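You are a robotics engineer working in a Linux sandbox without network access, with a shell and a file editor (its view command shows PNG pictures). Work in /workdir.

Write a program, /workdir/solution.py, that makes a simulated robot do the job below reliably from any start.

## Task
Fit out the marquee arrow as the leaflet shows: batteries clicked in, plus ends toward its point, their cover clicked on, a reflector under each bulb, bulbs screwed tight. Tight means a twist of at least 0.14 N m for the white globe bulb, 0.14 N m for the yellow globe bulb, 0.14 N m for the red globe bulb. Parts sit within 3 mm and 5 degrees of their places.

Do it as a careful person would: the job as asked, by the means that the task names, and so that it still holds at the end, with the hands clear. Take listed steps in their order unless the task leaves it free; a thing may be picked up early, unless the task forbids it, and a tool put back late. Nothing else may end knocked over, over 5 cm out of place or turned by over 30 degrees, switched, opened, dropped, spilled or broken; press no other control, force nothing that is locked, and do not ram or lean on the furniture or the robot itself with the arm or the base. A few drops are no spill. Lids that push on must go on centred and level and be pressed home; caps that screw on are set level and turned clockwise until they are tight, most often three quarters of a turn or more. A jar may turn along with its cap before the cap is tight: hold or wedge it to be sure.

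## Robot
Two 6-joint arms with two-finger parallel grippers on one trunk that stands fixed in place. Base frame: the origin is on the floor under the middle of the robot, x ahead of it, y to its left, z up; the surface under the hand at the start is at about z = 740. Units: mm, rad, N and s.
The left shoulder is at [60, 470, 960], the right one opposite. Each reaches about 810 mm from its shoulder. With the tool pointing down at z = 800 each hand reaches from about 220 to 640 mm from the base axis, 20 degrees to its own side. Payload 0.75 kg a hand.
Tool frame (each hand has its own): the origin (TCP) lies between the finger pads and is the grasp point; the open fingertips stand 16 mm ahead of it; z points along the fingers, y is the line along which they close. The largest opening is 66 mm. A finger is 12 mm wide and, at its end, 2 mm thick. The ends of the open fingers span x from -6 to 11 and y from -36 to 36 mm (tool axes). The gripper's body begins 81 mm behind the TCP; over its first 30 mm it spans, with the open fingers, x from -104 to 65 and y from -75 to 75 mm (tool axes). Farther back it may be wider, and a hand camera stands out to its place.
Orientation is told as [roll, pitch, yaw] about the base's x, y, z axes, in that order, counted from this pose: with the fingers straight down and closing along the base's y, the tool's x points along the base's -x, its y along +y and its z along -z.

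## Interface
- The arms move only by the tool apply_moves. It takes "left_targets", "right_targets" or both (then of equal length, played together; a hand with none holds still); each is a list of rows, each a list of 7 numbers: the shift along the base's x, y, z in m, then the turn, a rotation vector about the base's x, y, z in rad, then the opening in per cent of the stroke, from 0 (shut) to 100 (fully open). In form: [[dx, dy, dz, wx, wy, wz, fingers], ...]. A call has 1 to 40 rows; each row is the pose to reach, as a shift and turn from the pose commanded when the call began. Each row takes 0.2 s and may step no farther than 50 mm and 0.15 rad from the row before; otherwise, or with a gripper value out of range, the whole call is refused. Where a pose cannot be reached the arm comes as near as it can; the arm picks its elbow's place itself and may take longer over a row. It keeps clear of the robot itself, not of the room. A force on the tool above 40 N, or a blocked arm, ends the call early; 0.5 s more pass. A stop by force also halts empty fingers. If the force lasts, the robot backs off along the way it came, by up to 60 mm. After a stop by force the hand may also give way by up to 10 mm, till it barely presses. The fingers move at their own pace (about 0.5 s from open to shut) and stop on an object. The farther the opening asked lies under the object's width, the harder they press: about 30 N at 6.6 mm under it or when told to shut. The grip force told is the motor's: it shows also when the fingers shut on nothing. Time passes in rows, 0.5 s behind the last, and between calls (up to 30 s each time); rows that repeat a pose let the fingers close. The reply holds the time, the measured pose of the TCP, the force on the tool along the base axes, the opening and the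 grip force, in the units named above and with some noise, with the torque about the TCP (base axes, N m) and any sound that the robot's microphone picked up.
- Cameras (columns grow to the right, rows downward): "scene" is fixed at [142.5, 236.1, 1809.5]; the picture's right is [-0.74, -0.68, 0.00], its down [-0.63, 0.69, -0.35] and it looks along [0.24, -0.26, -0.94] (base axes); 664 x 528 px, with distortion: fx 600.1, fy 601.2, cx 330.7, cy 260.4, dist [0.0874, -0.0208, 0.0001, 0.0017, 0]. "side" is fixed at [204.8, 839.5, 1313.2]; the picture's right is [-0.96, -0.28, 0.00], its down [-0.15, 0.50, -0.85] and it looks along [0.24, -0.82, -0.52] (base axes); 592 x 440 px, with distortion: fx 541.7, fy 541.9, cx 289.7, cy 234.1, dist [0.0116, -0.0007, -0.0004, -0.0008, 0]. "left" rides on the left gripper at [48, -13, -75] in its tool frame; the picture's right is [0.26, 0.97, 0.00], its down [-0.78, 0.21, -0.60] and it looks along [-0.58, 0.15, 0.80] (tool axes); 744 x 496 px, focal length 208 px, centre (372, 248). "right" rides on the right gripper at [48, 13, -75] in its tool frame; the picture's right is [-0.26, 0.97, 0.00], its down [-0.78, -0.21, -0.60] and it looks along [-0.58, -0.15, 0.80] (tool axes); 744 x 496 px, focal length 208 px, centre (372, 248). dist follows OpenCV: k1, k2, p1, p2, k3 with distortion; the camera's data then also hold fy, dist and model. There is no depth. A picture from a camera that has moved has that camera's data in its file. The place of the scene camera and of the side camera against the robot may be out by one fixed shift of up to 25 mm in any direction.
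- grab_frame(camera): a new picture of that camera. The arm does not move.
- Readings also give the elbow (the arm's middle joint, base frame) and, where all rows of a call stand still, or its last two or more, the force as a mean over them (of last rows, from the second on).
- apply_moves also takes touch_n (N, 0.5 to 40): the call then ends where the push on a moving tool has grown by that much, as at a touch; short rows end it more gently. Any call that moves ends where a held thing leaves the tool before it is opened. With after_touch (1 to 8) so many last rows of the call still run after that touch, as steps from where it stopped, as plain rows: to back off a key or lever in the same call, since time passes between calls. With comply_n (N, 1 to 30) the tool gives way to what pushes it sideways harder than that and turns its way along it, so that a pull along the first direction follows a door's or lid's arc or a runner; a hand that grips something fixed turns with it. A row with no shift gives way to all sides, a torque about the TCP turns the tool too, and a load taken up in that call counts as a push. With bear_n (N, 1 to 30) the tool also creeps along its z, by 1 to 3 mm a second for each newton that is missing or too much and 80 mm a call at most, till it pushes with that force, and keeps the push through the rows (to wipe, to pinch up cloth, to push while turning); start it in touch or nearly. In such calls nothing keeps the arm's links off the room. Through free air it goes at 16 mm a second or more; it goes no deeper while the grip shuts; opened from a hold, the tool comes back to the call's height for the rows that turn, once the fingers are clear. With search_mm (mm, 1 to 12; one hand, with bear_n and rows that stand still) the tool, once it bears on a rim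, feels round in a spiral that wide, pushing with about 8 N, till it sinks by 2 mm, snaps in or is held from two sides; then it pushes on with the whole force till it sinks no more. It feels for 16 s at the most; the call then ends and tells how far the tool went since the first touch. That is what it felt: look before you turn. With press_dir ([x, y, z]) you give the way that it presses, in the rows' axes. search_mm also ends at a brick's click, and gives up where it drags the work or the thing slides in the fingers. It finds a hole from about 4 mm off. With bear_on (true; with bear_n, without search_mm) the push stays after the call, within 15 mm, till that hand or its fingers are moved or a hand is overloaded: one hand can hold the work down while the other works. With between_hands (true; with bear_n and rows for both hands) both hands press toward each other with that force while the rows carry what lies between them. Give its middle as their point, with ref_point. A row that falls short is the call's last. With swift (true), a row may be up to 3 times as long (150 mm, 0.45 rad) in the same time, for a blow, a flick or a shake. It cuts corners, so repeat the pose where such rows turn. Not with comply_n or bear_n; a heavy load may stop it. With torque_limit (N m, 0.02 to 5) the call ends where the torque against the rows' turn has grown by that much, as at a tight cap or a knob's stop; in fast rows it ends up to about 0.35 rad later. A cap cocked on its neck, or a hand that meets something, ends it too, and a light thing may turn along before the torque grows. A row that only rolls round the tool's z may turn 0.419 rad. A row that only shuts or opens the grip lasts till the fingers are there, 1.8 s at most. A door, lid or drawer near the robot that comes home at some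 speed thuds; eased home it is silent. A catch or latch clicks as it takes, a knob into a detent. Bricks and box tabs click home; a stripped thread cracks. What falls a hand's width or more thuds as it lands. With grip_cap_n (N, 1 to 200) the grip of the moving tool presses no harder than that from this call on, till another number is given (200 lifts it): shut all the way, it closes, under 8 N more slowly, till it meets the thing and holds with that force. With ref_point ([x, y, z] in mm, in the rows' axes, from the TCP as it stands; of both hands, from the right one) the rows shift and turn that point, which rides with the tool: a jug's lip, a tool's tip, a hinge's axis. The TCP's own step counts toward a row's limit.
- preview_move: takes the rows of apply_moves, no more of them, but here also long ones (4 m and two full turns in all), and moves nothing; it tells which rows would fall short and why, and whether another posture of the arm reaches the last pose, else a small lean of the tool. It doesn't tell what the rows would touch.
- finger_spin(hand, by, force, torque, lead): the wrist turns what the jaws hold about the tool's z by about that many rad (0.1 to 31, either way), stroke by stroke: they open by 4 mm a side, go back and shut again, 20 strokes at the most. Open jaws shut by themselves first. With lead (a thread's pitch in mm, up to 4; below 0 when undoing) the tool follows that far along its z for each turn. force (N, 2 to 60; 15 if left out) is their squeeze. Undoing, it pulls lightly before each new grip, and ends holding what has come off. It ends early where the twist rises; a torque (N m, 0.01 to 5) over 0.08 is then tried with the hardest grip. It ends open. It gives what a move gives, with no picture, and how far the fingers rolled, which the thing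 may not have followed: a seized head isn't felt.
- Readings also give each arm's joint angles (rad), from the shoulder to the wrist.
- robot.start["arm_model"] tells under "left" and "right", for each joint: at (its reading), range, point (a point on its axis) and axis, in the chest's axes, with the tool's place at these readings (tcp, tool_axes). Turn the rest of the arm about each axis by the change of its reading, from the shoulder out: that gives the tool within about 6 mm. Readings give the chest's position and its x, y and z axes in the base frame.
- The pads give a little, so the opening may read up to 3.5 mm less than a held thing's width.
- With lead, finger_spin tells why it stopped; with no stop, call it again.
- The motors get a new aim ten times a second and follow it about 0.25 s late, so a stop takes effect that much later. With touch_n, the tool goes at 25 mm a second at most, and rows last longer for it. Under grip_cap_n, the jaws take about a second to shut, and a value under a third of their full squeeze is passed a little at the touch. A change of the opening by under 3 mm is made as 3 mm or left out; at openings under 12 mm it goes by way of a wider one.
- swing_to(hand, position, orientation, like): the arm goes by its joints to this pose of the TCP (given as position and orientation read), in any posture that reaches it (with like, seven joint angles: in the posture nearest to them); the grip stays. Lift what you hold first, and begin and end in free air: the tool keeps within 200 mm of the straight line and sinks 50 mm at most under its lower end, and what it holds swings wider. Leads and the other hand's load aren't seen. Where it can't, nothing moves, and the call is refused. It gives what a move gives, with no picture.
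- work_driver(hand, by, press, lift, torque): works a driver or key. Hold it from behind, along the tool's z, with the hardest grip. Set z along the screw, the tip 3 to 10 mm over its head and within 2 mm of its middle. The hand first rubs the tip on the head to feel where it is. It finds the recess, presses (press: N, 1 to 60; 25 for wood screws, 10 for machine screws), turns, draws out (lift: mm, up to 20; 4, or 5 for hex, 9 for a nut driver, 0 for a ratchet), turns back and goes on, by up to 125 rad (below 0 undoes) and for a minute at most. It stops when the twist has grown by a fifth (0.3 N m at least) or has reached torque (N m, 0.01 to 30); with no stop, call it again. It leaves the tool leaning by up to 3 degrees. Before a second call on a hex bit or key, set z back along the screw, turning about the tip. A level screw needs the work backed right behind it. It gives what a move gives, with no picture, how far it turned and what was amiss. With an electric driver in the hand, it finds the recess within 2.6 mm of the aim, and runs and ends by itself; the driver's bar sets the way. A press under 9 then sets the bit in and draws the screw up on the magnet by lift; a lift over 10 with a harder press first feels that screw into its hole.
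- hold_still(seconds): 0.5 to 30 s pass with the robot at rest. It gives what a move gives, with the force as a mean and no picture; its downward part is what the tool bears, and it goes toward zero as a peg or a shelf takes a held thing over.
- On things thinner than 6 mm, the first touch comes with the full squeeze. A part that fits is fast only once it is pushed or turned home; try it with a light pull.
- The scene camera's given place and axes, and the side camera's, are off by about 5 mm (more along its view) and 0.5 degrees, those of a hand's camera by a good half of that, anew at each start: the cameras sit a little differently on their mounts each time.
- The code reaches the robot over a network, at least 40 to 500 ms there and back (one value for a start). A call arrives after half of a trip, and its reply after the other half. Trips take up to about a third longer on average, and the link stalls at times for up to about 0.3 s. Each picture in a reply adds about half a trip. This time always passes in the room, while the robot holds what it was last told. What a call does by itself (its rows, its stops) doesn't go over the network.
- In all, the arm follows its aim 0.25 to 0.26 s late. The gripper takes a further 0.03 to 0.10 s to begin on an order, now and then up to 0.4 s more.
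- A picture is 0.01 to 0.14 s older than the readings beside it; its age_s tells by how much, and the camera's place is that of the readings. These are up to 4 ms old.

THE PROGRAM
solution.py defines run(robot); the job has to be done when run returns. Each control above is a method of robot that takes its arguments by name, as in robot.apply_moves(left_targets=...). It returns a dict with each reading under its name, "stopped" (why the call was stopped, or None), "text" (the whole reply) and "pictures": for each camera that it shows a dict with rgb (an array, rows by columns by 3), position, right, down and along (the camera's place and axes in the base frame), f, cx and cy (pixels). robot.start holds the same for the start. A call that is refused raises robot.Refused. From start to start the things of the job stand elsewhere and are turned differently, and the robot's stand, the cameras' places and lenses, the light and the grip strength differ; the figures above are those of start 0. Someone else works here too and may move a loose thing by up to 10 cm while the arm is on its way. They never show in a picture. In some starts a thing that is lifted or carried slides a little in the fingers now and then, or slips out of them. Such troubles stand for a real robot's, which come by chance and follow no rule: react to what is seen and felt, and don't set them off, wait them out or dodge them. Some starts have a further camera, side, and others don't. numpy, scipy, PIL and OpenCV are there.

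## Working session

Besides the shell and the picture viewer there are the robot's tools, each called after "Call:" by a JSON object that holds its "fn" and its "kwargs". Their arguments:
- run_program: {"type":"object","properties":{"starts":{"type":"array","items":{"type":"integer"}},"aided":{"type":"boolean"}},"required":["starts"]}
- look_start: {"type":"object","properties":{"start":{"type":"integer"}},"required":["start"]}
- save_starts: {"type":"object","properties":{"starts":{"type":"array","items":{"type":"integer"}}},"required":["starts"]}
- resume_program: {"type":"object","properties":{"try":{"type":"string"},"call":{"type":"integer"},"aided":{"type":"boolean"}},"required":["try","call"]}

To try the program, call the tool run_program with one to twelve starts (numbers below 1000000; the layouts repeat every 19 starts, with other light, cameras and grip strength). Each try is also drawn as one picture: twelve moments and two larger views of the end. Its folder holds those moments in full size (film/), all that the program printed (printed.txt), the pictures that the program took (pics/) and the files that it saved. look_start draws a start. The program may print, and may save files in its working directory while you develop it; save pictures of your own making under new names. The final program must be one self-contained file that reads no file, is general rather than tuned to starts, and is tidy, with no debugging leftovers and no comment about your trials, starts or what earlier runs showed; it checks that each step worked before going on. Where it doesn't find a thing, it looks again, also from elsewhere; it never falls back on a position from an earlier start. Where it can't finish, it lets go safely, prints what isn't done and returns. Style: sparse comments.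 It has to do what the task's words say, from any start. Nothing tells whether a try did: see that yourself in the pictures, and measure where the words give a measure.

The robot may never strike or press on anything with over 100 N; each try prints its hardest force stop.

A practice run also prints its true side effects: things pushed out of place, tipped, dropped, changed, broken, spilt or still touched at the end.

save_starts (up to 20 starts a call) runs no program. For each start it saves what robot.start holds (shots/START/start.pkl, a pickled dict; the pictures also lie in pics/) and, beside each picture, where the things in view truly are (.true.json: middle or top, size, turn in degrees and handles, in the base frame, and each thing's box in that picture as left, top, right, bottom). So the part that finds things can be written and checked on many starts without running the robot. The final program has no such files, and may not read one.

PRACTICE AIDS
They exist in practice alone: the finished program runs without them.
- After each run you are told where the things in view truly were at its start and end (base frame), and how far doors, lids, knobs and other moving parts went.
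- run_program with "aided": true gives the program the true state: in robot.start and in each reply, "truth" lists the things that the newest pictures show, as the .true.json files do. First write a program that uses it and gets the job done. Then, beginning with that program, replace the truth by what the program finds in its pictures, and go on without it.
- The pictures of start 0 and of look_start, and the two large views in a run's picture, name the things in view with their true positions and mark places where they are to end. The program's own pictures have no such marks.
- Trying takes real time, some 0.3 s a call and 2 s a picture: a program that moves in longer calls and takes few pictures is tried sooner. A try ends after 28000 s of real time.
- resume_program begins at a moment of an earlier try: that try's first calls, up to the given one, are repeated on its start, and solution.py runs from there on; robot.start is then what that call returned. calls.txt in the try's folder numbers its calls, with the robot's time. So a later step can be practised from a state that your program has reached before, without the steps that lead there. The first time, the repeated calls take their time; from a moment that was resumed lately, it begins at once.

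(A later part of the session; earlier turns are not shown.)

View /workdir/runs/026_start29/film.png

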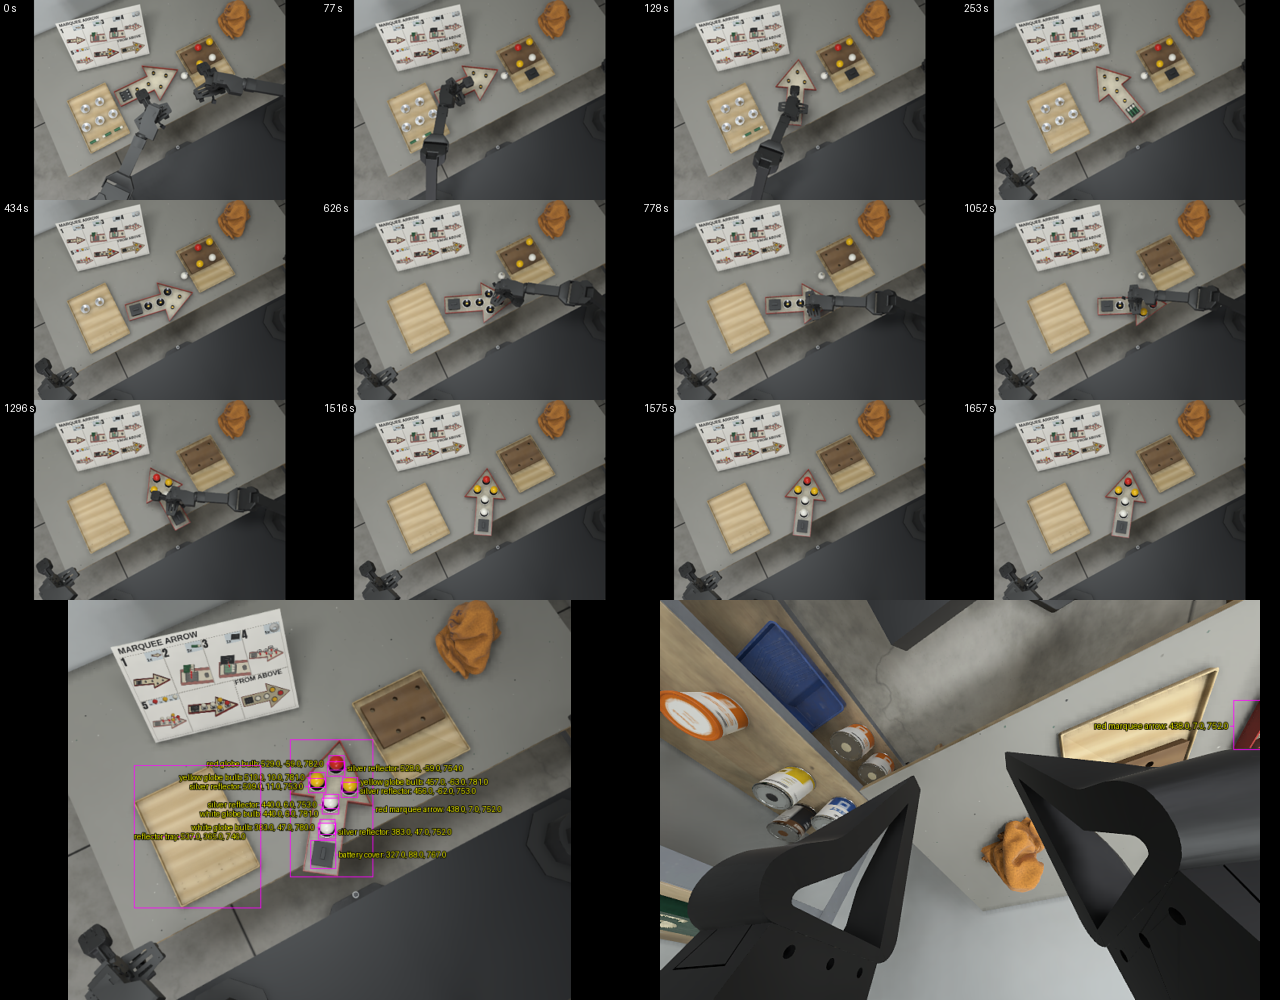

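```bash
cd /workdir && W=170 ./trc 026_start33 | grep -v listed | grep -v "^\[[0-9]*\] arrow \[" | head -130 | cut -c1-170
```

```text
[17] calibrated left 6 3
[31] calibrated right 6 6
[32] checkpoint ('battery', 0)
[32] route [[452.94, -20.52, -2.96], [362.94, 59.48, -2.7]] left (array([16.55, -63.9 , 25.]), 2.0000888986069337e-06) 15 15
[39] pinch 2.9 [-0.9 0.7 -1.03] TRUE [453, -16, 752] y-169 t0
[40] raise 6 4.89 [1.3 0.1 -10.]
[41] slid 6 [-1.02 1.2 8.81 -0. 0. -0.] [6.3 -7.4 -7.6] [-0.05 0.17 -0.08] 2.9
[47] scene arrow (array([361.1 , 61.84, -2.7]), 0.6896551724137931) had [361.85 60.64 -2.7] TRUE [361, 65, 752] y-154 t0
[49] inspect battery [344.63 420.73 749.83] [-0.12 -0.99 0.01] from [-3.56 -0.9 -1.17] 0.837 41 TRUE [342, 425, 751] y-96 t0
[49] grasp [345.01 423.82 761.81] slant 0.00932 axis in hand [1. -0. -0.] True
[52] near [0.29 -0.43 1.34] 0.755 37
[53] settled [0.66 -0.91 0.81]
[54] gripped 12.5 32.8 [1.15 -1.69 0.52]
[56] held [1.54 -0.12 11.68] [1. -0.01 -0.01] moved [0.09 -1.57 -0.81 -0.08 5.07 -8.63] 0.714 20
[58] held [1.94 0.14 10.88] [1. -0. -0.01] moved [0.39 0.26 -0.8 0.01 -3.21 10.06] 0.414 12
[60] held [2.48 -0.13 10.2] [1. -0. -0.02] moved [0.54 -0.27 -0.68 0.05 17. -0.22] 0.586 17
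[64] peck 0 [2.05 1.71 6.95] [-6.4 6.2 2.5]
[65] press 4 [-1.21 -2.08 6.65] [2.9 -2.1 2.5] False
[66] press 8 [-1.49 -0.88 5.04] [4.4 -3.2 6.8] False
[68] held [2.84 -0.18 9.52] [1. -0.01 -0.03] moved [0.37 -0.05 -0.68 -0.14 5.86 -5.17] 0.621 18
[68] lying 0.00746 5.45
[79] press 4 [-0.51 -0.09 3.03] [3.5 -1.7 3.9] False
[80] press 8 [-0.51 0.01 2.73] [3. -2.9 6.5] False
[81] press 12 [-0.7 1. 0.13] [-3.5 2.9 7.5] False
[82] > heard: snap
[82] press 16 [-0.6 1.3 -1.48] [0.5 -0.8 13.] True
[83] checkpoint ('battery', 1)
[85] inspect battery [337.35 351.87 749.85] [0.12 0.99 0.01] from [-0.84 0.18 -1.15] 0.837 41 TRUE [335, 355, 751] y84 t0
[85] grasp [336.99 348.79 761.82] slant 0.00882 axis in hand [1. -0. -0.] True
[88] near [-0.12 0.38 1.34] 0.633 31
[89] settled [-1.01 -0.12 0.59]
[90] gripped 12.7 33.6 [-0.81 -0.23 0.1]
[92] held [4.07 -0.34 11.09] [1. 0.01 -0.03] moved [0.72 -1.17 -1. 0.53 25.33 18.89] 0.586 17
[94] held [4.45 -0.11 10.62] [1. -0. -0.04] moved [0.37 0.24 -0.47 -0.43 7.54 -13.12] 0.533 16
[96] held [4.6 -0.13 9.87] [1. -0. -0.03] moved [0.15 -0.03 -0.75 0.15 -7.77 0.44] 0.667 20
[99] peck 0 [-0.82 3.08 13.28] [0.3 -0.6 8.2]
[104] peck 1 [-1.46 2.52 12.28] [-6.2 4.4 6.1]
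[106] peck 2 [-0.41 1.24 11.36] [-7.8 4.8 7.5]
[108] held [3.77 0.21 10.5] [0.98 -0. 0.19] moved [-0.82 0.34 0.63 -0. -219.3 0.18] 0.71 22
[111] held [4.24 -0.14 10.11] [0.99 -0. 0.17] moved [0.47 -0.35 -0.39 0.41 20.84 -2.4] 0.613 19
[113] held [4.27 -0.11 9.89] [0.99 0. 0.16] moved [0.03 0.02 -0.22 -0.68 6.3 4.33] 0.645 20
[117] peck 3 [-0.29 1.37 11.94] [1.6 -2.4 7.3]
[120] peck 4 [-0.05 0.36 11.12] [-3.2 2.4 6.6]
[121] press 4 [0.69 1.09 11.22] [-10.3 8.4 2.] False
[122] press 8 [1.09 0.89 10.03] [-2.6 0.6 5.8] False
[124] held [3.8 0.12 9.82] [0.91 0.01 0.4] moved [-0.47 0.24 -0.07 -1.7 -253.54 5.57] 0.647 22
[124] lying 0.26 11.4
[125] TROUBLE the battery cannot be put in as it is held
[125] checkpoint trouble
[126] put down [348.28 388.19 762.59] 0.3 [-0.96 0.26 -0.12] 1 -3
[133] scene arrow (array([361.23, 61.81, -2.7]), 0.7019704433497537) had [361.53 61.15 -2.69] TRUE [361, 65, 752] y-154 t0
[135] inspect battery [342.12 389.4 748.] [-0.97 0.24 -0.01] from [-0.08 1.74 -3.] 0.776 38 TRUE [339, 393, 751] y166 t0
[135] grasp [344.93 388.7 762.42] slant 0.00685 axis in hand [1. -0. -0.] False
[138] near [-0.34 -0.24 0.91] 0.49 24
[141] settled [-0.99 0.22 0.05]
[142] gripped 12.7 33.3 [-0.3 -0.39 0.05]
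[144] held [2.06 -0.22 14.51] [1. -0. -0.03] moved [-0.72 -0.7 0.06 -0.13 29.5 -4.64] 0.621 18
[144] put down [344.05 389.68 766.53] 2e-06 [-0.97 0.26 0.03] 1 -3
[151] inspect battery [343.1 389.74 751.07] [-0.97 0.25 0.04] from [1.1 -0.26 -0.95] 0.816 40 TRUE [341, 393, 751] y166 t0
[151] grasp [346.43 388.9 762.96] slant 0.0358 axis in hand [1. -0. -0.] True
[154] near [-0.17 0.04 1.12] 0.673 33
[155] settled [0.43 -0.69 0.37]
[156] gripped 12.7 32.9 [0.43 -0.69 -0.32]
[158] held [4.78 -0.22 11.06] [1. -0.01 -0.04] moved [1.1 -0.78 -0.62 -0.74 25.92 -19.11] 0.552 16
[160] held [4.82 -0.01 10.75] [1. -0.02 -0.03] moved [0.04 0.21 -0.31 -0.22 -4.85 -5.5] 0.5 15
[162] held [4.47 -0.13 10.7] [1. -0. -0.01] moved [-0.35 -0.12 -0.05 0.04 -22.97 15.06] 0.655 19
[165] peck 0 [-1.68 3.28 14.73] [-7.8 5.6 7.3]
[168] peck 1 [-0.3 2.64 11.3] [-3.7 3.7 7.9]
[173] peck 2 [-0.99 1.17 11.09] [-3.9 3.1 7.3]
[174] press 4 [1.35 -0.82 10.72] [2.5 -2.3 4.] False
[175] press 8 [0.65 -0.31 10.51] [-3.2 1. 4.6] False
[177] held [3.97 0.01 11.1] [0.98 0. 0.21] moved [-0.5 0.14 0.4 -0.61 -223.32 6.71] 0.636 21
[177] lying 0.229 10.2
[180] held [4.14 -0.07 10.92] [0.98 -0. 0.2] moved [0.17 -0.08 -0.18 1.26 5.65 -5.79] 0.697 23
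[183] held [4.11 -0.2 10.91] [0.98 0.01 0.21] moved [-0.04 -0.13 -0.01 -1.81 -8.15 8.38] 0.688 22
[186] held [4.24 -0.21 10.67] [0.98 -0. 0.2] moved [0.14 -0.01 -0.24 1.89 7.81 -9.14] 0.818 27
[189] held [4.33 -0.18 10.49] [0.98 -0. 0.2] moved [0.08 0.03 -0.18 0.36 0.22 -1.71] 0.788 26
[192] held [4.43 -0.2 10.36] [0.98 -0.01 0.19] moved [0.1 -0.02 -0.13 0.71 14.99 -3.7] 0.788 26
[194] held [4.31 -0.1 10.53] [0.98 -0. 0.2] moved [-0.11 0.1 0.18 -0.89 -7.68 4.41] 0.667 22
[198] peck 3 [-1.16 2.04 9.63] [7.7 -4.5 8.4]
[199] press 4 [-0.33 -0.02 9.75] [-6.8 3.1 2.2] False
[200] press 8 [-0.13 -0.12 9.65] [0. -1.7 6.9] False
[202] held [3.35 -0.17 11.76] [0.9 -0.01 0.43] moved [-0.96 -0.06 1.22 3.06 -248.74 -9.34] 0.606 20
[202] lying 0.256 8.15
[203] TROUBLE the battery cannot be put in as it is held
[203] checkpoint trouble
[204] put down [349.9 388.06 761.94] 0.45 [-0.97 0.25 0.] 1 -3
[211] scene arrow (array([361.19, 61.87, -2.7]), 0.7044334975369458) had [361.16 61.11 -2.7] TRUE [361, 65, 752] y-154 t0
[213] inspect battery [339.69 389.43 747.94] [-0.97 0.24 -0.01] from [-0.51 1.78 -3.06] 0.714 35 TRUE [336, 393, 751] y166 t0
[213] grasp [342.51 388.73 762.36] slant 0.00592 axis in hand [1. -0. -0.] False
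[216] near [-0.72 0.08 1.34] 0.531 26
[218] settled [1.09 -0.64 0.5]
[219] gripped 12.7 33.2 [0.1 -0.43 -0.02]
[221] held [3.72 -0.17 15.08] [1. 0. -0.02] moved [0.52 -0.58 0.7 -0.02 25.13 0.08] 0.613 19
[221] put down [345.64 389.2 767.02] 2e-06 [-0.96 0.26 0.02] 1 -3
[228] inspect battery [340.3 389.74 750.01] [-0.96 0.27 0.01] from [-1.7 -0.26 -1.94] 0.796 39 TRUE [337, 393, 751] y165 t0
[228] grasp [343.35 388.87 761.96] slant 0.0145 axis in hand [1. -0. -0.] True
[231] near [-0.35 -0.06 0.84] 0.633 31
[233] settled [-0.02 -0.87 0.51]
[234] gripped 12.7 32.8 [-0.03 -1.58 0.81]
[236] held [4.54 0.02 11.46] [1. -0.01 -0.03] moved [1.11 -1.48 -1.35 -0.17 31.45 -5.78] 0.516 16
[238] held [4.7 -0.26 10.44] [1. -0.01 -0.02] moved [0.16 -0.28 -1.02 0.18 -10.09 6.69] 0.828 24
[240] held [4.93 -0.26 10.12] [1. -0. -0.03] moved [0.23 0.01 -0.32 0.19 10.44 4.22] 0.643 18
[244] peck 0 [0.33 2.21 12.09] [-9.8 6.2 7.]
[248] peck 1 [-0.95 0.17 11.37] [-1.7 -0.4 7.7]
[253] peck 2 [0.47 0.87 10.87] [-2.7 2.1 6.5]
[254] press 4 [-0.14 -1.11 9.77] [4.6 -4.2 1.9] False
[255] press 8 [-1.52 0. 9.36] [-2. 0.7 4.9] False
[257] held [3.24 -0.07 12.16] [0.96 -0. 0.29] moved [-1.69 0.19 2.04 -0.06 -329.05 0.75] 0.576 19
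[257] lying 0.328 6.61
[258] TROUBLE the battery cannot be put in as it is held
[258] checkpoint trouble
[259] put down [348.47 388.34 762.59] 0.3 [-0.97 0.26 0.01] 1 -3
[266] scene arrow (array([361.26, 61.94, -2.7]), 0.7019704433497537) had [361.78 61.21 -2.69] TRUE [361, 65, 752] y-154 t0
[268] inspect battery [339.94 389.61 750.4] [-0.97 0.25 0.02] from [-2.25 1.96 -0.6] 0.796 39 TRUE [338, 393, 751] y166 t0
[268] grasp [343.06 388.8 762.34] slant 0.0188 axis in hand [1. -0. -0.] True
[271] near [0.06 -0.13 1.03] 0.633 31
[273] settled [-0.03 0.07 -0.4]
[274] gripped 12.7 33 [0.37 -0.03 -0.39]
[276] held [4.14 -0.19 10.91] [1. 0.01 -0.03] moved [0.79 -0.12 -0.71 -0.25 33.42 -1.57] 0.571 16
[278] held [4.14 -0.11 10.2] [1. 0. -0.02] moved [0. 0.08 -0.71 -0.07 -14.35 -5.37] 0.621 18
[280] held [4.08 -0.05 9.89] [1. 0. -0.01] moved [-0.06 0.06 -0.31 0.09 -12.83 3.66] 0.69 20
[284] peck 0 [-0.61 2.09 13.2] [-0.2 1.1 7.5]
[289] peck 1 [-0.92 1.03 11.1] [-7.8 4.6 6.9]
[290] press 4 [0.72 -0.48 10.21] [7. -6.4 3.] False
[291] press 8 [0.03 0.33 10.49] [-3.3 3.5 5.9] False
[293] held [3.72 0.15 9.85] [0.98 -0. 0.21] moved [-0.36 0.2 -0.04 0.55 -213.28 -6.23] 0.71 22
[293] lying 0.213 10.1
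[296] held [4.07 -0.25 9.39] [0.98 -0. 0.2] moved [0.35 -0.4 -0.46 -0.27 9.02 1.39] 0.839 26
[298] held [3.76 -0.18 9.76] [0.98 -0. 0.22] moved [-0.31 0.07 0.37 0.34 -25.22 -1.78] 0.871 27
```

```bash
cd /workdir && for s in 21 25 29 34 3; do echo == $s; W=120 ./trc 026_start$s/ 2>/dev/null | sed -n "/checkpoint ('battery', 0)/,/checkpoint ('cover/p" | grep -E "peck|lying|True|TROUBLE|checkpoint|press 32|press 8" | cut -c1-90 | head -40; done 2>&1 | head -120; cat trc
```

```text
== 21
== 25
== 29
== 34
== 3
#!/bin/bash
# tr RUN [tail lines]
cat /workdir/runs/$1*/trace.txt | sed 's/\.0\([],]\)/\1/g; s/  */ /g; s/\[ /[/g; s/ \]/]/g' | cut -c1-${W:-230} | tail -${2:-1000}
```

```bash
cd /workdir && W=170 ./trc 026_start33 | grep -v listed | sed -n '/^\[298\]/,/checkpoint (.cover/p' | grep -E "peck|lying|True|TROUBLE|checkpoint|press 32|press 8|grasp" | cut -c1-120; W=170 ./trc 026_start29 | grep -E "route|slid|raise|scene arrow" | head -48
```

```text
[307] peck 2 [-0.7 1.43 13.09] [-0.1 0. 8.1]
[310] TROUBLE the battery cannot be put in as it is held
[310] checkpoint trouble
[320] grasp [344.43 387.92 762.23] slant 0.0113 axis in hand [1. -0. -0.] True
[333] peck 0 [-1.48 2.31 15.2] [-0.7 0. 8.7]
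[337] peck 1 [0.36 1.27 12.67] [-1.9 1.8 6.9]
[342] peck 2 [-0.03 1.36 12.18] [1.4 -0.3 6.8]
[348] peck 3 [-0.94 1.05 13.23] [-1.9 1.4 7.4]
[352] peck 4 [0.75 1.4 11.64] [-5.3 2.4 6.1]
[356] peck 5 [-1.01 2.8 11.84] [-8.6 8.2 5.6]
[360] peck 6 [-1. 0.1 11.34] [-2.2 0.3 5.6]
[363] peck 7 [1.63 1.95 10.16] [-9.6 8.4 6.1]
[365] press 8 [-1.47 0.22 10.21] [-0.2 0.6 5.8] False
[367] lying 0.00049 9.49
[376] peck 8 [-1.36 0.83 11.21] [-2.5 2.1 6.2]
[382] peck 9 [0.6 -0.58 10.89] [-5.1 2.5 4.8]
[384] press 8 [0.34 -0.26 10.59] [3.1 -4.1 4.8] False
[386] lying 0.00298 9.7
[394] peck 10 [-0.47 2.39 10.41] [-3.3 4.2 5.4]
[396] press 8 [0.57 -0.29 10.32] [6.1 -4.6 6.5] False
[398] lying 0.249 8.42
[399] TROUBLE the battery cannot be put in as it is held
[399] checkpoint trouble
[409] grasp [342.84 386.36 762.57] slant 0.0116 axis in hand [1. -0. -0.] True
[424] peck 0 [-0.64 0.86 10.81] [1.1 -0.5 5.6]
[426] press 8 [-2. 1.74 7.28] [2.4 -0.6 2.2] False
[428] lying 0.121 8.71
[434] peck 1 [1.31 0.5 7.47] [0.8 0.1 2.9]
[436] press 8 [-1.05 -0.64 5.66] [-0.8 0.9 5.5] False
[438] lying 0.00306 5.5
[447] press 8 [0.16 0.57 3.41] [-0.5 1. 3.6] False
[449] press 16 [-0.22 2.16 -1.02] [-3.5 3.6 10.3] True
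[450] checkpoint ('battery', 2)
[452] grasp [328.25 279.98 764.63] slant 0.0136 axis in hand [-1. 0. -0.] True
[465] peck 0 [-0.57 -0.01 7.06] [-1.7 0.1 2.6]
[467] press 8 [0.37 0.15 6.65] [-2. 1. 2.5] False
[469] lying 0.0333 8.12
[478] press 8 [0.13 0.63 4.87] [-0.4 -0.5 4.3] False
[480] press 16 [-0.35 2.33 -0.86] [-0.6 0.6 8.2] True
[481] checkpoint ('cover', 0)
[32] route [[573.44, 41.78, -1.59], [533.44, 31.78, -0.67], [523.44, 31.78, -0.54]] left (array([-57.49, -45.55, 26.67]), 0.3000000000064664) 20 20
[38] raise 6 2.4 [12.2 -7.1 -8.2]
[39] slid 6 [-4.11 -8.16 9.85 -0.02 -0.01 -0.02] [-5.1 6. -2.1] [-0.22 0.14 -0.3] 2.9
[45] scene arrow (array([518.54, 22.62, -0.57]), 0.6650246305418719) had [519.76 21.84 -0.56] TRUE [520, 22, 752] y-33 t0
[166] route [[518.6, 21.9, -0.57], [518.6, 21.9, 0.21]] left (array([-65.34, 45.55, 25.]), 2.0000888986069337e-06) 14 14
[173] raise 6 6.69 [2.7 -2.6 -11.2]
[174] slid 6 [-3.61 -3.8 6.56 0. 0. -0.02] [-10.6 10.3 -4.5] [0.19 0.02 -0.29] 2.9
[180] scene arrow (array([512.74, 16.82, 0.19]), 0.7610837438423645) had [514.35 16.78 0.2] TRUE [514, 17, 752] y11 t0
[180] route [[512.74, 16.82, 0.19], [522.74, 26.82, 0.19]] left (array([-65.34, 45.55, 25.]), 2.0000888986069337e-06) 2 2
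[186] raise 6 8.09 [-0.5 0.7 -11.2]
[187] slid 6 [-0.36 -1.38 6.59 0.01 -0. -0.02] [11.6 -13.9 -10.5] [0.3 0.26 -0.03] 2.9
[193] scene arrow (array([522.11, 26.52, 0.17]), 0.8103448275862069) had [521.92 24.53 0.18] TRUE [524, 27, 752] y10 t0
[226] scene arrow (array([521.97, 26.45, 0.17]), 0.7857142857142857) had [522.9 26.94 0.16] TRUE [524, 26, 752] y10 t0
[295] route [[521.87, 26.52, 0.17], [421.87, 46.52, -1.01], [411.87, 36.52, -1.14], [451.87, 26.52, -2.06]] left (array([-65.34, 45.55, 25.]), 2.0000888986069337e-06) 39 
[302] raise 6 4.6 [8.5 -9.6 -10.7]
[303] slid 6 [6.19 3.27 9.95 -0. -0.01 0.02] [-11. 11.4 -4.1] [-0.22 -0.31 0.3] 2.9
[309] scene arrow (array([448.88, 30.8 , -1.75]), 0.7190721649484536) had [447.72 31.52 -1.77] TRUE [450, 31, 752] y-100 t0
[349] route [[448.58, 30.76, -1.75], [448.58, 30.76, -2.01]] left (array([-1.8 , -45.55, 25.]), 2.0000888986069337e-06) 5 5
[355] raise 6 2.4 [7. -8.7 -12.]
[356] slid 6 [2.85 4.12 2.58 0.01 0.01 0.02] [8.4 -10.3 -10.] [0.3 0.17 0.4] 2.9
[362] scene arrow (array([451.03, 36.4 , -1.98]), 0.7303664921465969) had [451.61 35.92 -1.99] TRUE [453, 37, 752] y-113 t0
[377] scene arrow (array([451.15, 36.46, -1.98]), 0.7015706806282722) had [451.03 36.4 -1.98] TRUE [453, 37, 752] y-113 t0
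[544] route [[443.73, 33.1, -1.99], [413.73, -16.9, -1.99]] left (array([-14.51, -45.55, 25.]), 2.0000888986069337e-06) 7 7
[551] raise 6 3.29 [4.7 -4.3 -14.]
[552] slid 6 [-1.93 1.06 4.04 -0. 0.01 0.01] [-8. 12.4 -6.8] [0.04 0.26 -0.05] 2.9
[558] scene arrow (array([411.47, -15.8 , -1.98]), 0.6868131868131868) had [411.98 -15.55 -1.98] TRUE [413, -16, 752] y-113 t0
[703] scene arrow (array([402.99, -19.82, -2.3]), 0.7301136363636364) had [404.66 -20.11 -2.02] TRUE [405, -19, 752] y-132 t0
[722] route [[403.23, -19.02, -2.3], [413.23, 30.98, -1.39], [413.23, 40.98, -1.13], [423.23, 50.98, -1], [483.23, 10.98, -0.34], [473.23, -9.02, 0.05]] left (array([-44.
[733] raise 6 2.49 [5.6 -6.3 -13.6]
[735] slid 6 [-0.16 -1.7 6.11 -0.02 0. -0.02] [-6.2 13.2 -4.3] [-0.27 -0.16 -0.27] 2.9
[741] scene arrow (array([479.2 , -1.04, -0.23]), 0.7) had [479.92 0.22 -0.21] TRUE [481, -1, 752] y-13 t0
[741] route [[479.2, -1.04, -0.23], [469.2, -11.04, 0.03]] left (array([-52.63, 45.55, 25.]), 2.0000888986069337e-06) 5 5
[747] raise 6 4 [7.8 -8.7 -13.3]
[748] slid 6 [-3.91 -2.85 5.93 -0. 0. -0.01] [-7. 9.5 -3.9] [0.26 -0.02 -0.28] 2.9
[754] scene arrow (array([463.94, -15.76, 0.01]), 0.6991404011461319) had [464.65 -14.65 0.02] TRUE [466, -15, 752] y1 t1
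[769] scene arrow (array([463.95, -15.81, 0.01]), 0.7249283667621776) had [463.94 -15.76 0.01] TRUE [466, -15, 752] y1 t1
[874] route [[464.44, -14.64, 0], [564.44, 35.36, -1.57]] left (array([-188.65, 23.9 , 25.]), 2.0000888986069337e-06) 31 31
[882] slid -1.5 [-288.54 -139.94 1.02 -0. 0.03 0.91] [-0.7 1.4 -0.4] [-0.21 -0.16 0.38] 6.5
[888] scene arrow (array([466.19, -5.33, -0.36]), 0.708092485549133) had [433.93 -49.55 -0.66] TRUE [468, -5, 752] y-20 t1
[888] route [[466.19, -5.33, -0.36], [566.19, 34.67, -1.53]] left (array([-188.65, -34.49, 24.9]), 0.3000000000064664) 25 25
[895] slid -1.5 [-248.54 -148.71 1.43 -0.02 0.05 0.72] [-1.7 5.7 -0.6] [-0.03 0.06 0.34] 7
[901] scene arrow (array([452.49, 1.12, -0.51]), 0.5982658959537572) had [429.57 -40.98 -0.81] TRUE [454, 1, 752] y-29 t1
[901] route [[452.49, 1.12, -0.51], [572.49, 31.12, -1.55]] left (array([-188.65, -19.14, 25.]), 2.0000888986069337e-06) 24 24
[907] slid -1.5 [-267.16 -123.39 1.16 -0. 0.03 0.69] [0.9 -1. 0.2] [0.02 0.02 0.35] 6.8
[913] scene arrow (array([447.39, 1.93, -0.54]), 0.6213872832369942) had [420.08 -36.08 -0.86] TRUE [449, 2, 752] y-31 t1
[913] route [[447.39, 1.93, -0.54], [557.39, 31.93, -1.59]] left (array([-188.65, -8.38, 25.]), 2.0000888986069337e-06) 23 23
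[919] slid -1.5 [-265.41 -116.49 0.87 0. 0.02 0.69] [-0.6 1. 0.] [-0.16 -0.1 0.41] 7
[925] scene arrow (array([446.41, 3.07, -0.56]), 0.630057803468208) had [410.88 -37.97 -0.89] TRUE [448, 3, 752] y-32 t1
```

```bash
cd /workdir && for s in 026_start21 026_start25 026_start29 026_start34 026_start3; do echo == $s; cat runs/$s/trace.txt | sed 's/\.0\([],]\)/\1/g; s/  */ /g; s/\[ /[/g; s/ \]/]/g' | sed -n "/checkpoint ('battery', 0)/,/checkpoint ('cover/p" | awk '/held \[/{h=$3" "$4" "$5" "$6" "$7" "$8} /peck/{print $0, " | ", h} /lying|True$|TROUBLE|press 32/{ if ($2!="grasp") print}' | cut -c1-130; done
```

```text
== 026_start21
[67] peck 0 [0.19 0.56 9.44] [0.3 0.7 5.8]  |  [3.38 -0.33 10.52] [1. -0. -0.05]
[71] lying 0.229 6.33
[80] peck 1 [-0.64 -0.42 7.58] [-1.3 -0.2 1.6]  |  [2.27 -0.04 11.94] [0.96 -0.01 0.29]
[84] lying 0.00752 3.57
[98] press 20 [-0.22 0.56 -1.77] [-5.8 2.6 18.5] True
[114] peck 0 [0.89 -0.68 6.23] [-2.5 1.4 2.9]  |  [3.65 0.1 11.25] [1. 0.01 -0.01]
[118] lying 0.00536 4.63
[130] press 16 [-0.38 0.76 -2.04] [-2.6 3.1 11.] True
[146] peck 0 [-0.83 0.47 5.95] [-1.1 -0.4 3.5]  |  [3.67 -0.02 11.61] [-1. 0.01 0.02]
[150] lying 0.03 6.67
[163] press 20 [-0.76 2.58 -1.91] [4.3 -2.6 15.1] True
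== 026_start25
[49] peck 0 [-0.48 1.52 8.21] [0.9 -0.7 1.5]  |  [2.96 -0.09 10.59] [-1. -0. 0.02]
[53] lying 0.00615 6.98
[63] press 16 [-1.53 1.26 -1.6] [-0.6 0.1 8.8] True
[83] peck 0 [-0.45 0.24 7.8] [-9.3 7.2 2.4]  |  [4.57 -0.09 10.3] [-1. 0.01 0.04]
[87] lying 0.00676 6.97
[98] press 16 [-0.76 -0.36 -1.92] [4.1 -3.1 9.] True
[117] peck 0 [-0.68 -1.03 10.34] [-6.7 1.9 6.8]  |  [2.62 0.07 11.68] [-1. 0.01 -0.01]
[121] lying 0.0196 9.63
[135] peck 1 [-1.08 -0.32 7.05] [-1.7 -0.7 3.1]  |  [3.74 -0.02 9.08] [-0.99 0.01 0.17]
[139] lying 0.00827 7.51
[154] press 24 [-2.32 0.52 -1.55] [5.3 -3.1 18.1] True
== 026_start29
[63] peck 0 [0.51 -0.07 10.59] [-4. 5.3 6.6]  |  [2.61 0.1 11.56] [-1. 0. -0.]
[67] lying 0.0812 9.66
[76] peck 1 [-0.31 -0.78 7.26] [1. -1.7 2.7]  |  [3.2 -0.09 10.25] [-0.99 0.01 -0.1]
[80] lying 0.0038 6.19
[93] press 20 [1.34 -0.83 -1.52] [-0.5 -0.4 18.8] True
[113] peck 0 [-0.32 -0.43 7.26] [-6.8 6.5 2.5]  |  [4.13 -0.13 9.73] [-1. 0.01 0.03]
[117] lying 0.00878 8.14
[131] press 16 [-2.44 1.57 -2.17] [-1. 0.1 9.] True
[149] peck 0 [-1.1 0.92 7.91] [0.4 -0.2 1.8]  |  [2.19 0.02 11.51] [-1. 0.01 0.01]
[153] lying 0.00278 6.67
[165] press 20 [-1.31 2.12 -2.] [-1.8 2. 14.3] True
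== 026_start34
[65] peck 0 [-0.68 -0.8 4.85] [3.9 -3.1 2.7]  |  [2.62 -0.04 11.6] [1. -0.01 0.02]
[69] lying 0.00481 3.44
[80] press 16 [-1.11 1.36 -0.82] [5.3 -3.2 12.3] True
[98] peck 0 [-0.05 -0.03 7.15] [0.8 -1.2 1.9]  |  [2.5 -0.14 10.36] [0.99 -0.02 -0.15]
[102] lying 0.00709 3.85
[117] press 20 [-1.71 1.43 -0.47] [4. -1.8 16.7] True
[138] peck 0 [0.06 1.38 8.55] [-3.5 2.7 3.1]  |  [2.13 -0.07 12.15] [-1. 0.01 -0.02]
[142] lying 0.032 6.07
[155] press 16 [-0.57 1.59 -0.7] [3.7 -2.4 9.4] True
== 026_start3
[52] peck 0 [1.31 2.8 10.79] [1.2 -0.5 5.6]  |  [3.9 -0.09 10.42] [-1. 0.01 0.05]
[56] lying 0.098 8.09
[69] press 16 [-2.55 1.46 -1.5] [-2.4 2.6 10.3] True
[90] peck 0 [-1.65 1.08 7.67] [-6.6 6.1 1.5]  |  [2.85 -0.18 10.05] [-1. 0.02 0.05]
[94] lying 0.00942 5.15
[108] press 16 [-0.55 1.45 -1.75] [-1.1 -0.1 13.5] True
[126] peck 0 [-1.34 0.09 8.63] [-3.6 2.9 5.3]  |  [1.78 0.17 13.61] [-1. 0.01 -0.05]
[130] lying 0.104 6.6
[139] peck 1 [-0.52 -1.95 5.1] [-0.6 0.2 2.4]  |  [1.65 0.1 13.35] [-0.99 0.01 0.13]
[143] lying 0.0241 5.62
[156] press 24 [-1.89 2.3 -1.42] [5.5 -7.1 17.5] True
```

```bash
cd /workdir && cat src/d_parts.py; sed -n 1,140p src/b_see.py
```

```text
# --------------------------------------------------------------- the parts
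# Frames: battery, z to its plus end from its middle; bulb, z away from its base from the
# globe's middle; reflector and cover, z up from the foot, the cover's x along its handle.

GLOBE, BULB_LENGTH = 20.0, 38.0
GLOBE_BALL = np.array([[0, 0, 0, GLOBE]])
ROUND = np.linspace(0, 2 * math.pi, 36, endpoint=False)


def flanks(eye, radius, low, high, count, feature):
    """The two straight outlines of a cylinder along z, and the angles that face the eye."""
    facing, half = heading(eye), math.acos(min(1, radius / max(norm(eye[:2]), 1e-6)))
    radials = [rot_z(facing + side * half)[:, 0] for side in (1, -1)]
    lines = [segment(radius * r + low * UP, radius * r + high * UP, r, count, feature) for r in radials]
    return lines, facing + half * np.linspace(-0.75, 0.75, 7)


def battery_model(eye):
    green, facing = flanks(eye, 6.8, -22, 6, 10, 'green')
    white, _ = flanks(eye, 6.9, 11, 21, 4, 'any')
    ends = [arc(z * UP, 6.9, facing, feature, 0, up)
            for z, feature, up in ((8.2, 'green', 1), (-25, 'green', -1), (23.5, 'any', 1))]
    return merged(green + white + ends)


def reflector_model(eye):
    return [arc(16 * UP, 24.1, ROUND, 'silver'), arc(3 * UP, 10, ROUND[::2], 'sheen', -1)]


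def seated_reflector_model(eye):
    """Round its socket, a reflector mirrors it and looks dark within its rim."""
    return [arc(16 * UP, 24.1, ROUND, 'sheen'), arc(16 * UP, 22.4, ROUND, 'dark')]


def cover_model(eye):
    parts = []
    for s in (1, -1):
        z = 0 if s * eye[0] > 32.5 else 8.4
        parts += [segment([32.5 * s, -25, z], [32.5 * s, 25, z], [s, 0, 0], 14, 'dark'),
                  segment([-28, 28.3 * s, 8.4], [28, 28.3 * s, 8.4], [0, s, 0], 14, 'any')]
        if s * eye[0] > 23:
            parts.append(segment([15 * s, -4, 19.6], [15 * s, 4, 19.6], [s, 0, 0], 4, 'bright'))
        if s * eye[1] > 13:
            parts.append(segment([-13, 5.1 * s, 19.6], [13, 5.1 * s, 19.6], [0, s, 0], 8, 'bright'))
    return merged(parts)


def globe_model(eye):
    d = norm(eye)
    radius = GLOBE * math.sqrt(max(0.01, 1 - (GLOBE / d) ** 2))
    places, tangents, outward, feature = arc(UP * GLOBE ** 2 / d, radius, ROUND, 'any')
    R = turn_onto(UP, eye).T
    return [(places @ R, tangents @ R, outward @ R, feature)]


def bulb_model(eye):
    (places, tangents, outward, _), = globe_model(eye)
    bare = -outward[:, 2] < 0.8 * norm(unit(eye)[:2]) + 1.5 * max(0, unit(eye)[2] - 0.75)
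    neck, facing = flanks(eye, 8.9, -19.5, -24, 4, 'any')
    base, _ = flanks(eye, 5.8, -26.5, -34, 5, 'any')
    stem = merged(neck + base + [arc(-24.7 * UP, 8.9, facing, 'any', 0, -1)])[0]
    return merged([(places[bare], tangents[bare], outward[bare], 'any'), visible(stem, eye, GLOBE_BALL)])


def disc(radius, step=1.25):
    steps = np.arange(-int(radius / step), int(radius / step) + 1) * step
    return np.array([[x, y, 0] for x in steps for y in steps if math.hypot(x, y) <= radius])


def locate(views, model, guesses, shifts, spread):
    """The best fit of a model at one of some poses, moved by one of some shifts."""
    candidates = []
    for pose in guesses:
        scores = 0
        for view in views:
            for places, tangents, outward, feature in model(pose.inv(view.pose.p)):
                scores += view.edginess(pose(places) + shifts[:, None], tangents @ pose.R.T, outward @ pose.R.T, feature).sum(1)
        candidates += [(scores[k], pose.shifted(shifts[k])) for k in np.argsort(-scores)[:2]]
    candidates.sort(key=lambda c: -c[0])
    fits = [Fit(views, model, pose, spread, (5, 3, 2, 2)) for _, pose in candidates[:4]]
    return max(fits, key=lambda fit: fit.count)


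def all_directions(count):
    k = np.arange(count) + 0.5
    z = 1 - 2 * k / count
    return np.c_[np.sqrt(1 - z * z)[:, None] * np.c_[np.cos(2.39996 * k), np.sin(2.39996 * k)], z]


AXES = all_directions(4000)


def axis_scores(views, centre, axes=AXES):
    """How well each direction from a bulb's base to its globe explains the pictures; 0 if the base is hidden."""
    axes = axes[:, None]
    outline = np.array([(depth, side * radius) for side in (1, -1) for depth, radius in
                        ((20, 8.9), (22, 8.9), (24, 8.9), (27, 5.8), (29.5, 5.8), (32, 5.8), (34, 5.8))])
    neck = np.array([(depth, side) for depth in (19, 21.5, 24) for side in (-6, -2, 2, 6)])
    base = np.array([(depth, side) for depth in (28, 31, 34, 37) for side in (-3, 0, 3)])
    scores = np.zeros(len(axes))
    for view in views:
        eye = view.pose.p - centre
        ring = centre + 0.7 * globe_model(eye)[0][0]
        if not view.sees(ring).any():
            continue
        own = np.median(sample(view.rgb, view.project(ring[view.sees(ring)])), 0) + 8
        sideways = unit(np.cross(axes, eye))

        def at(spots):
            points = sideways * spots[:, 1:] - axes * spots[:, :1]
            beside = np.linalg.norm(np.cross(unit(points - eye), eye), axis=-1) > GLOBE + 0.7
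            seen = view.sees(centre + points) & in_sight(points, eye, GLOBE_BALL)
            return centre + points, seen & beside, seen & ~beside

        def alike(points):
            colours = sample(view.rgb, view.project(points)) + 8
            hue = np.linalg.norm(unit(colours) - unit(own), axis=-1)
            shade = np.minimum(np.log(colours.sum(-1) / own.sum()), 0)
            return np.exp(-(hue / 0.12) ** 2 - (shade / 0.4) ** 2)

        points, beside, before = at(outline)
        scores += ((view.edginess(points, axes, sideways, 'any') - 0.3) * (beside | before)).sum(1)
        points, beside, _ = at(neck)
        scores += ((alike(points) - 0.5) * beside).sum(1)
        points, beside, before = at(base)
        ribs = np.abs(view.edginess(points, sideways, axes, 'bright'))
        scores += ((0.5 - alike(points)) * before + (ribs - 0.25) * (beside | before)).sum(1)
    return scores


# ----------------------------------------------------------------- cameras

FINGER_EDGES = np.array([[[-2.8, 0.33, 12.55], [-23.94, 6.14, -45.87]],
                         [[8.1, 2.52, 15.19], [14.56, 16.15, -16.82]],
                         [[7.0, 0.12, 15.86], [0.52, 0.0, 15.6]],
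                         [[-19.12, 7.75, -60.96], [-19.16, 7.74, -69.96]],
                         [[18.63, 27.05, -60.08], [18.54, 27.14, -66.04]]])
FINGER_HULLS = [[[8, 0, 16], [8, 2.4, 16], [-1.6, 0, 16], [-1.6, 2.4, 16], [18.8, 5.5, -38],
                 [18.8, 25, -38], [-26.5, 6.5, -53], [-26.5, 27, -53], [-24, 7, -59], [18, 7, -59]],
                [[x, y, z] for y in (6, 28) for x, z in
                 ((19, -37), (24.5, -43), (26.5, -49), (26, -54.5), (23, -58.5), (18.6, -60), (0, -50))],
                [[x, y, z] for x in (-19.2, 18.7) for y in (7.6, 27.2) for z in (-57, -72)]]

FEATURES = {'red': (1, -2, 1), 'green': (-1, 2, -1), 'wood': (1, 0, -1), 'silver': (-1.1, 0.1, 1.2), 'sheen': (-0.8, 0.3, 1.1),
            'bright': (0.3, 0.4, 0.3), 'dark': (-0.3, -0.4, -0.3)}


def strength(rgb, feature):
    """A colour, or a step in colour, as a number; the feature 'any' counts every difference."""
    if feature == 'any':
        colour = rgb - rgb.mean(-1, keepdims=True)
        return np.sqrt((rgb ** 2).mean(-1) + 4 * (colour ** 2).sum(-1))
    return rgb @ np.float32(FEATURES[feature])


def sample(image, uv):
    uv = np.asarray(uv, np.float32)
    count, width = uv.size // 2, int(uv.size ** 0.5) + 1
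    square = np.resize(uv, (count // width + 1, width, 2))
    values = cv2.remap(image, square, None, cv2.INTER_LINEAR, borderMode=cv2.BORDER_REPLICATE)
    return values.reshape((-1,) + image.shape[2:])[:count].reshape(uv.shape[:-1] + image.shape[2:])


class View:
    """One picture with its camera."""

    def __init__(self, picture):
        self.rgb = picture['rgb'].astype(np.float32)
        self.focal = vec(picture['f'], picture.get('fy', picture['f']))
        self.centre = vec(picture['cx'] - 0.5, picture['cy'])
        self.dist = picture.get('dist')
        u, _, v = np.linalg.svd(np.c_[picture['right'], picture['down'], picture['along']])
        self.pose = Pose(picture['position'], u @ v)
        self.arm = None

    def project(self, points, pose=None):
        pose = pose or self.pose
        local = (np.asarray(points, float) - pose.p) @ pose.R
        xy = local[..., :2] / np.maximum(local[..., 2:], 1.0)
        if self.dist is not None:
            k1, k2, p1, p2, k3 = self.dist
            x, y = xy[..., 0], xy[..., 1]
            r = np.minimum(x * x + y * y, 2)
            g = 1 + r * (k1 + r * (k2 + r * k3))
            xy = np.stack([x * g + 2 * p1 * x * y + p2 * (r + 2 * x * x),
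                           y * g + 2 * p2 * x * y + p1 * (r + 2 * y * y)], -1)
        return np.clip(xy * self.focal + self.centre, -9999, 9999)

    @cached_property
    def hidden(self):
        """Pixels at the picture's border or behind the fingers."""
        mask = np.ones(self.rgb.shape[:2], np.uint8)
        mask[3:-3, 3:-3] = 0
        if self.arm:
            mask[465:] = 1
            for side in (1, -1):
                for hull in FINGER_HULLS:
                    points = (np.array(hull) + [0, self.width / 2, 0]) * [1, side, 1]
                    uv = self.project(points, self.arm.mount).round().astype(np.int32)
                    cv2.fillConvexPoly(mask, cv2.convexHull(uv), 1)
        return cv2.dilate(mask, np.ones((5, 5), np.uint8))

    def within(self, frame):
        """The same picture, with its camera given in another frame."""
        view = copy.copy(self)
        view.pose = frame.inv * self.pose
        return view

    def past(self, part):
        """The same picture, with what a part in the hand covers hidden."""
        view = copy.copy(self)
        view.hidden = self.hidden.copy()
        uv = self.project(part.surface, self.arm.mount)
        cv2.fillConvexPoly(view.hidden, cv2.convexHull(uv.round().astype(np.int32)), 1)
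        return view

    def sees(self, points):
        return sample(self.hidden, self.project(points)) == 0

    @cached_property
    def gradients(self):
        smooth = cv2.GaussianBlur(self.rgb, (0, 0), 1.1)
        return [cv2.Sobel(smooth, -1, *order, ksize=1) for order in ((1, 0), (0, 1))]

    def edginess(self, points, tangents, outward, feature):
        """How much each point lies on such an edge, from -1 to 1; 0 where it is hidden."""
        uv = self.project(points)
        normals = unit(self.project(points + 0.1 * tangents) - uv)[..., ::-1] * [1, -1]
        normals *= np.sign(((self.project(points + 0.1 * outward) - uv) * normals).sum(-1, keepdims=True))
        across, down = (sample(gradient, uv) for gradient in self.gradients)
        fall = strength(-across * normals[..., :1] - down * normals[..., 1:], feature)
        slant = strength(across * normals[..., 1:] - down * normals[..., :1], feature)
        return np.tanh((fall - np.abs(slant)) / 16) * (sample(self.hidden, uv) == 0)


# ------------------------------------------------------------ edge fitting

def segment(a, b, outward, count, feature):
    """Edge points: (places, tangents, outward directions, the feature that is higher inside)."""
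    a, b = np.asarray(a, float), np.asarray(b, float)
    places = a + np.linspace(0, 1, count)[:, None] * (b - a)
    return places, np.tile(unit(b - a), (count, 1)), np.tile(outward, (count, 1)).astype(float), feature


def arc(centre, radius, angles, feature, outward=1.0, upward=0.0):
    radial = np.c_[np.cos(angles), np.sin(angles), np.zeros(len(angles))]
    return centre + radius * radial, np.cross(UP, radial), outward * radial + upward * UP, feature


def search_edges(view, feature, uv, normals, reach):
    """The strongest falling step of a feature along each normal: offset and strength."""
    steps = np.arange(-reach - 1, reach + 1.01, 0.5)
    along = normals[:, ::-1] * [1, -1]
    line = uv[:, None] + steps[:, None] * normals[:, None]
    profile = sum(sample(view.rgb, line + k * along[:, None]) for k in (-1, 0, 1)) / 3
    slope = strength(cv2.GaussianBlur(profile[:, :-2] - profile[:, 2:], (5, 1), 1.0), feature)
    steps = steps[1:-1]
    best = np.argmax((slope * (1 - 0.5 * (steps / reach) ** 2))[:, 1:-1], 1) + 1
    a, b, c = (slope[np.arange(len(best)), best + k] for k in (-1, 0, 1))
    offset = steps[best] + 0.5 * np.clip(0.5 * (a - c) / np.minimum(a - 2 * b + c, -1e-6), -1, 1)
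    return offset, b * ((b >= a) & (b >= c))


class Fit:
    """A model's pose from its edges in some pictures, held near a prior pose by spread."""

    def __init__(self, views, model, prior, spread, reaches=(8, 5, 3, 2), start=None, masked=True):
        self.pose, self.score, self.count, self.info = start or prior, 0.0, 0, np.zeros((6, 6))
```

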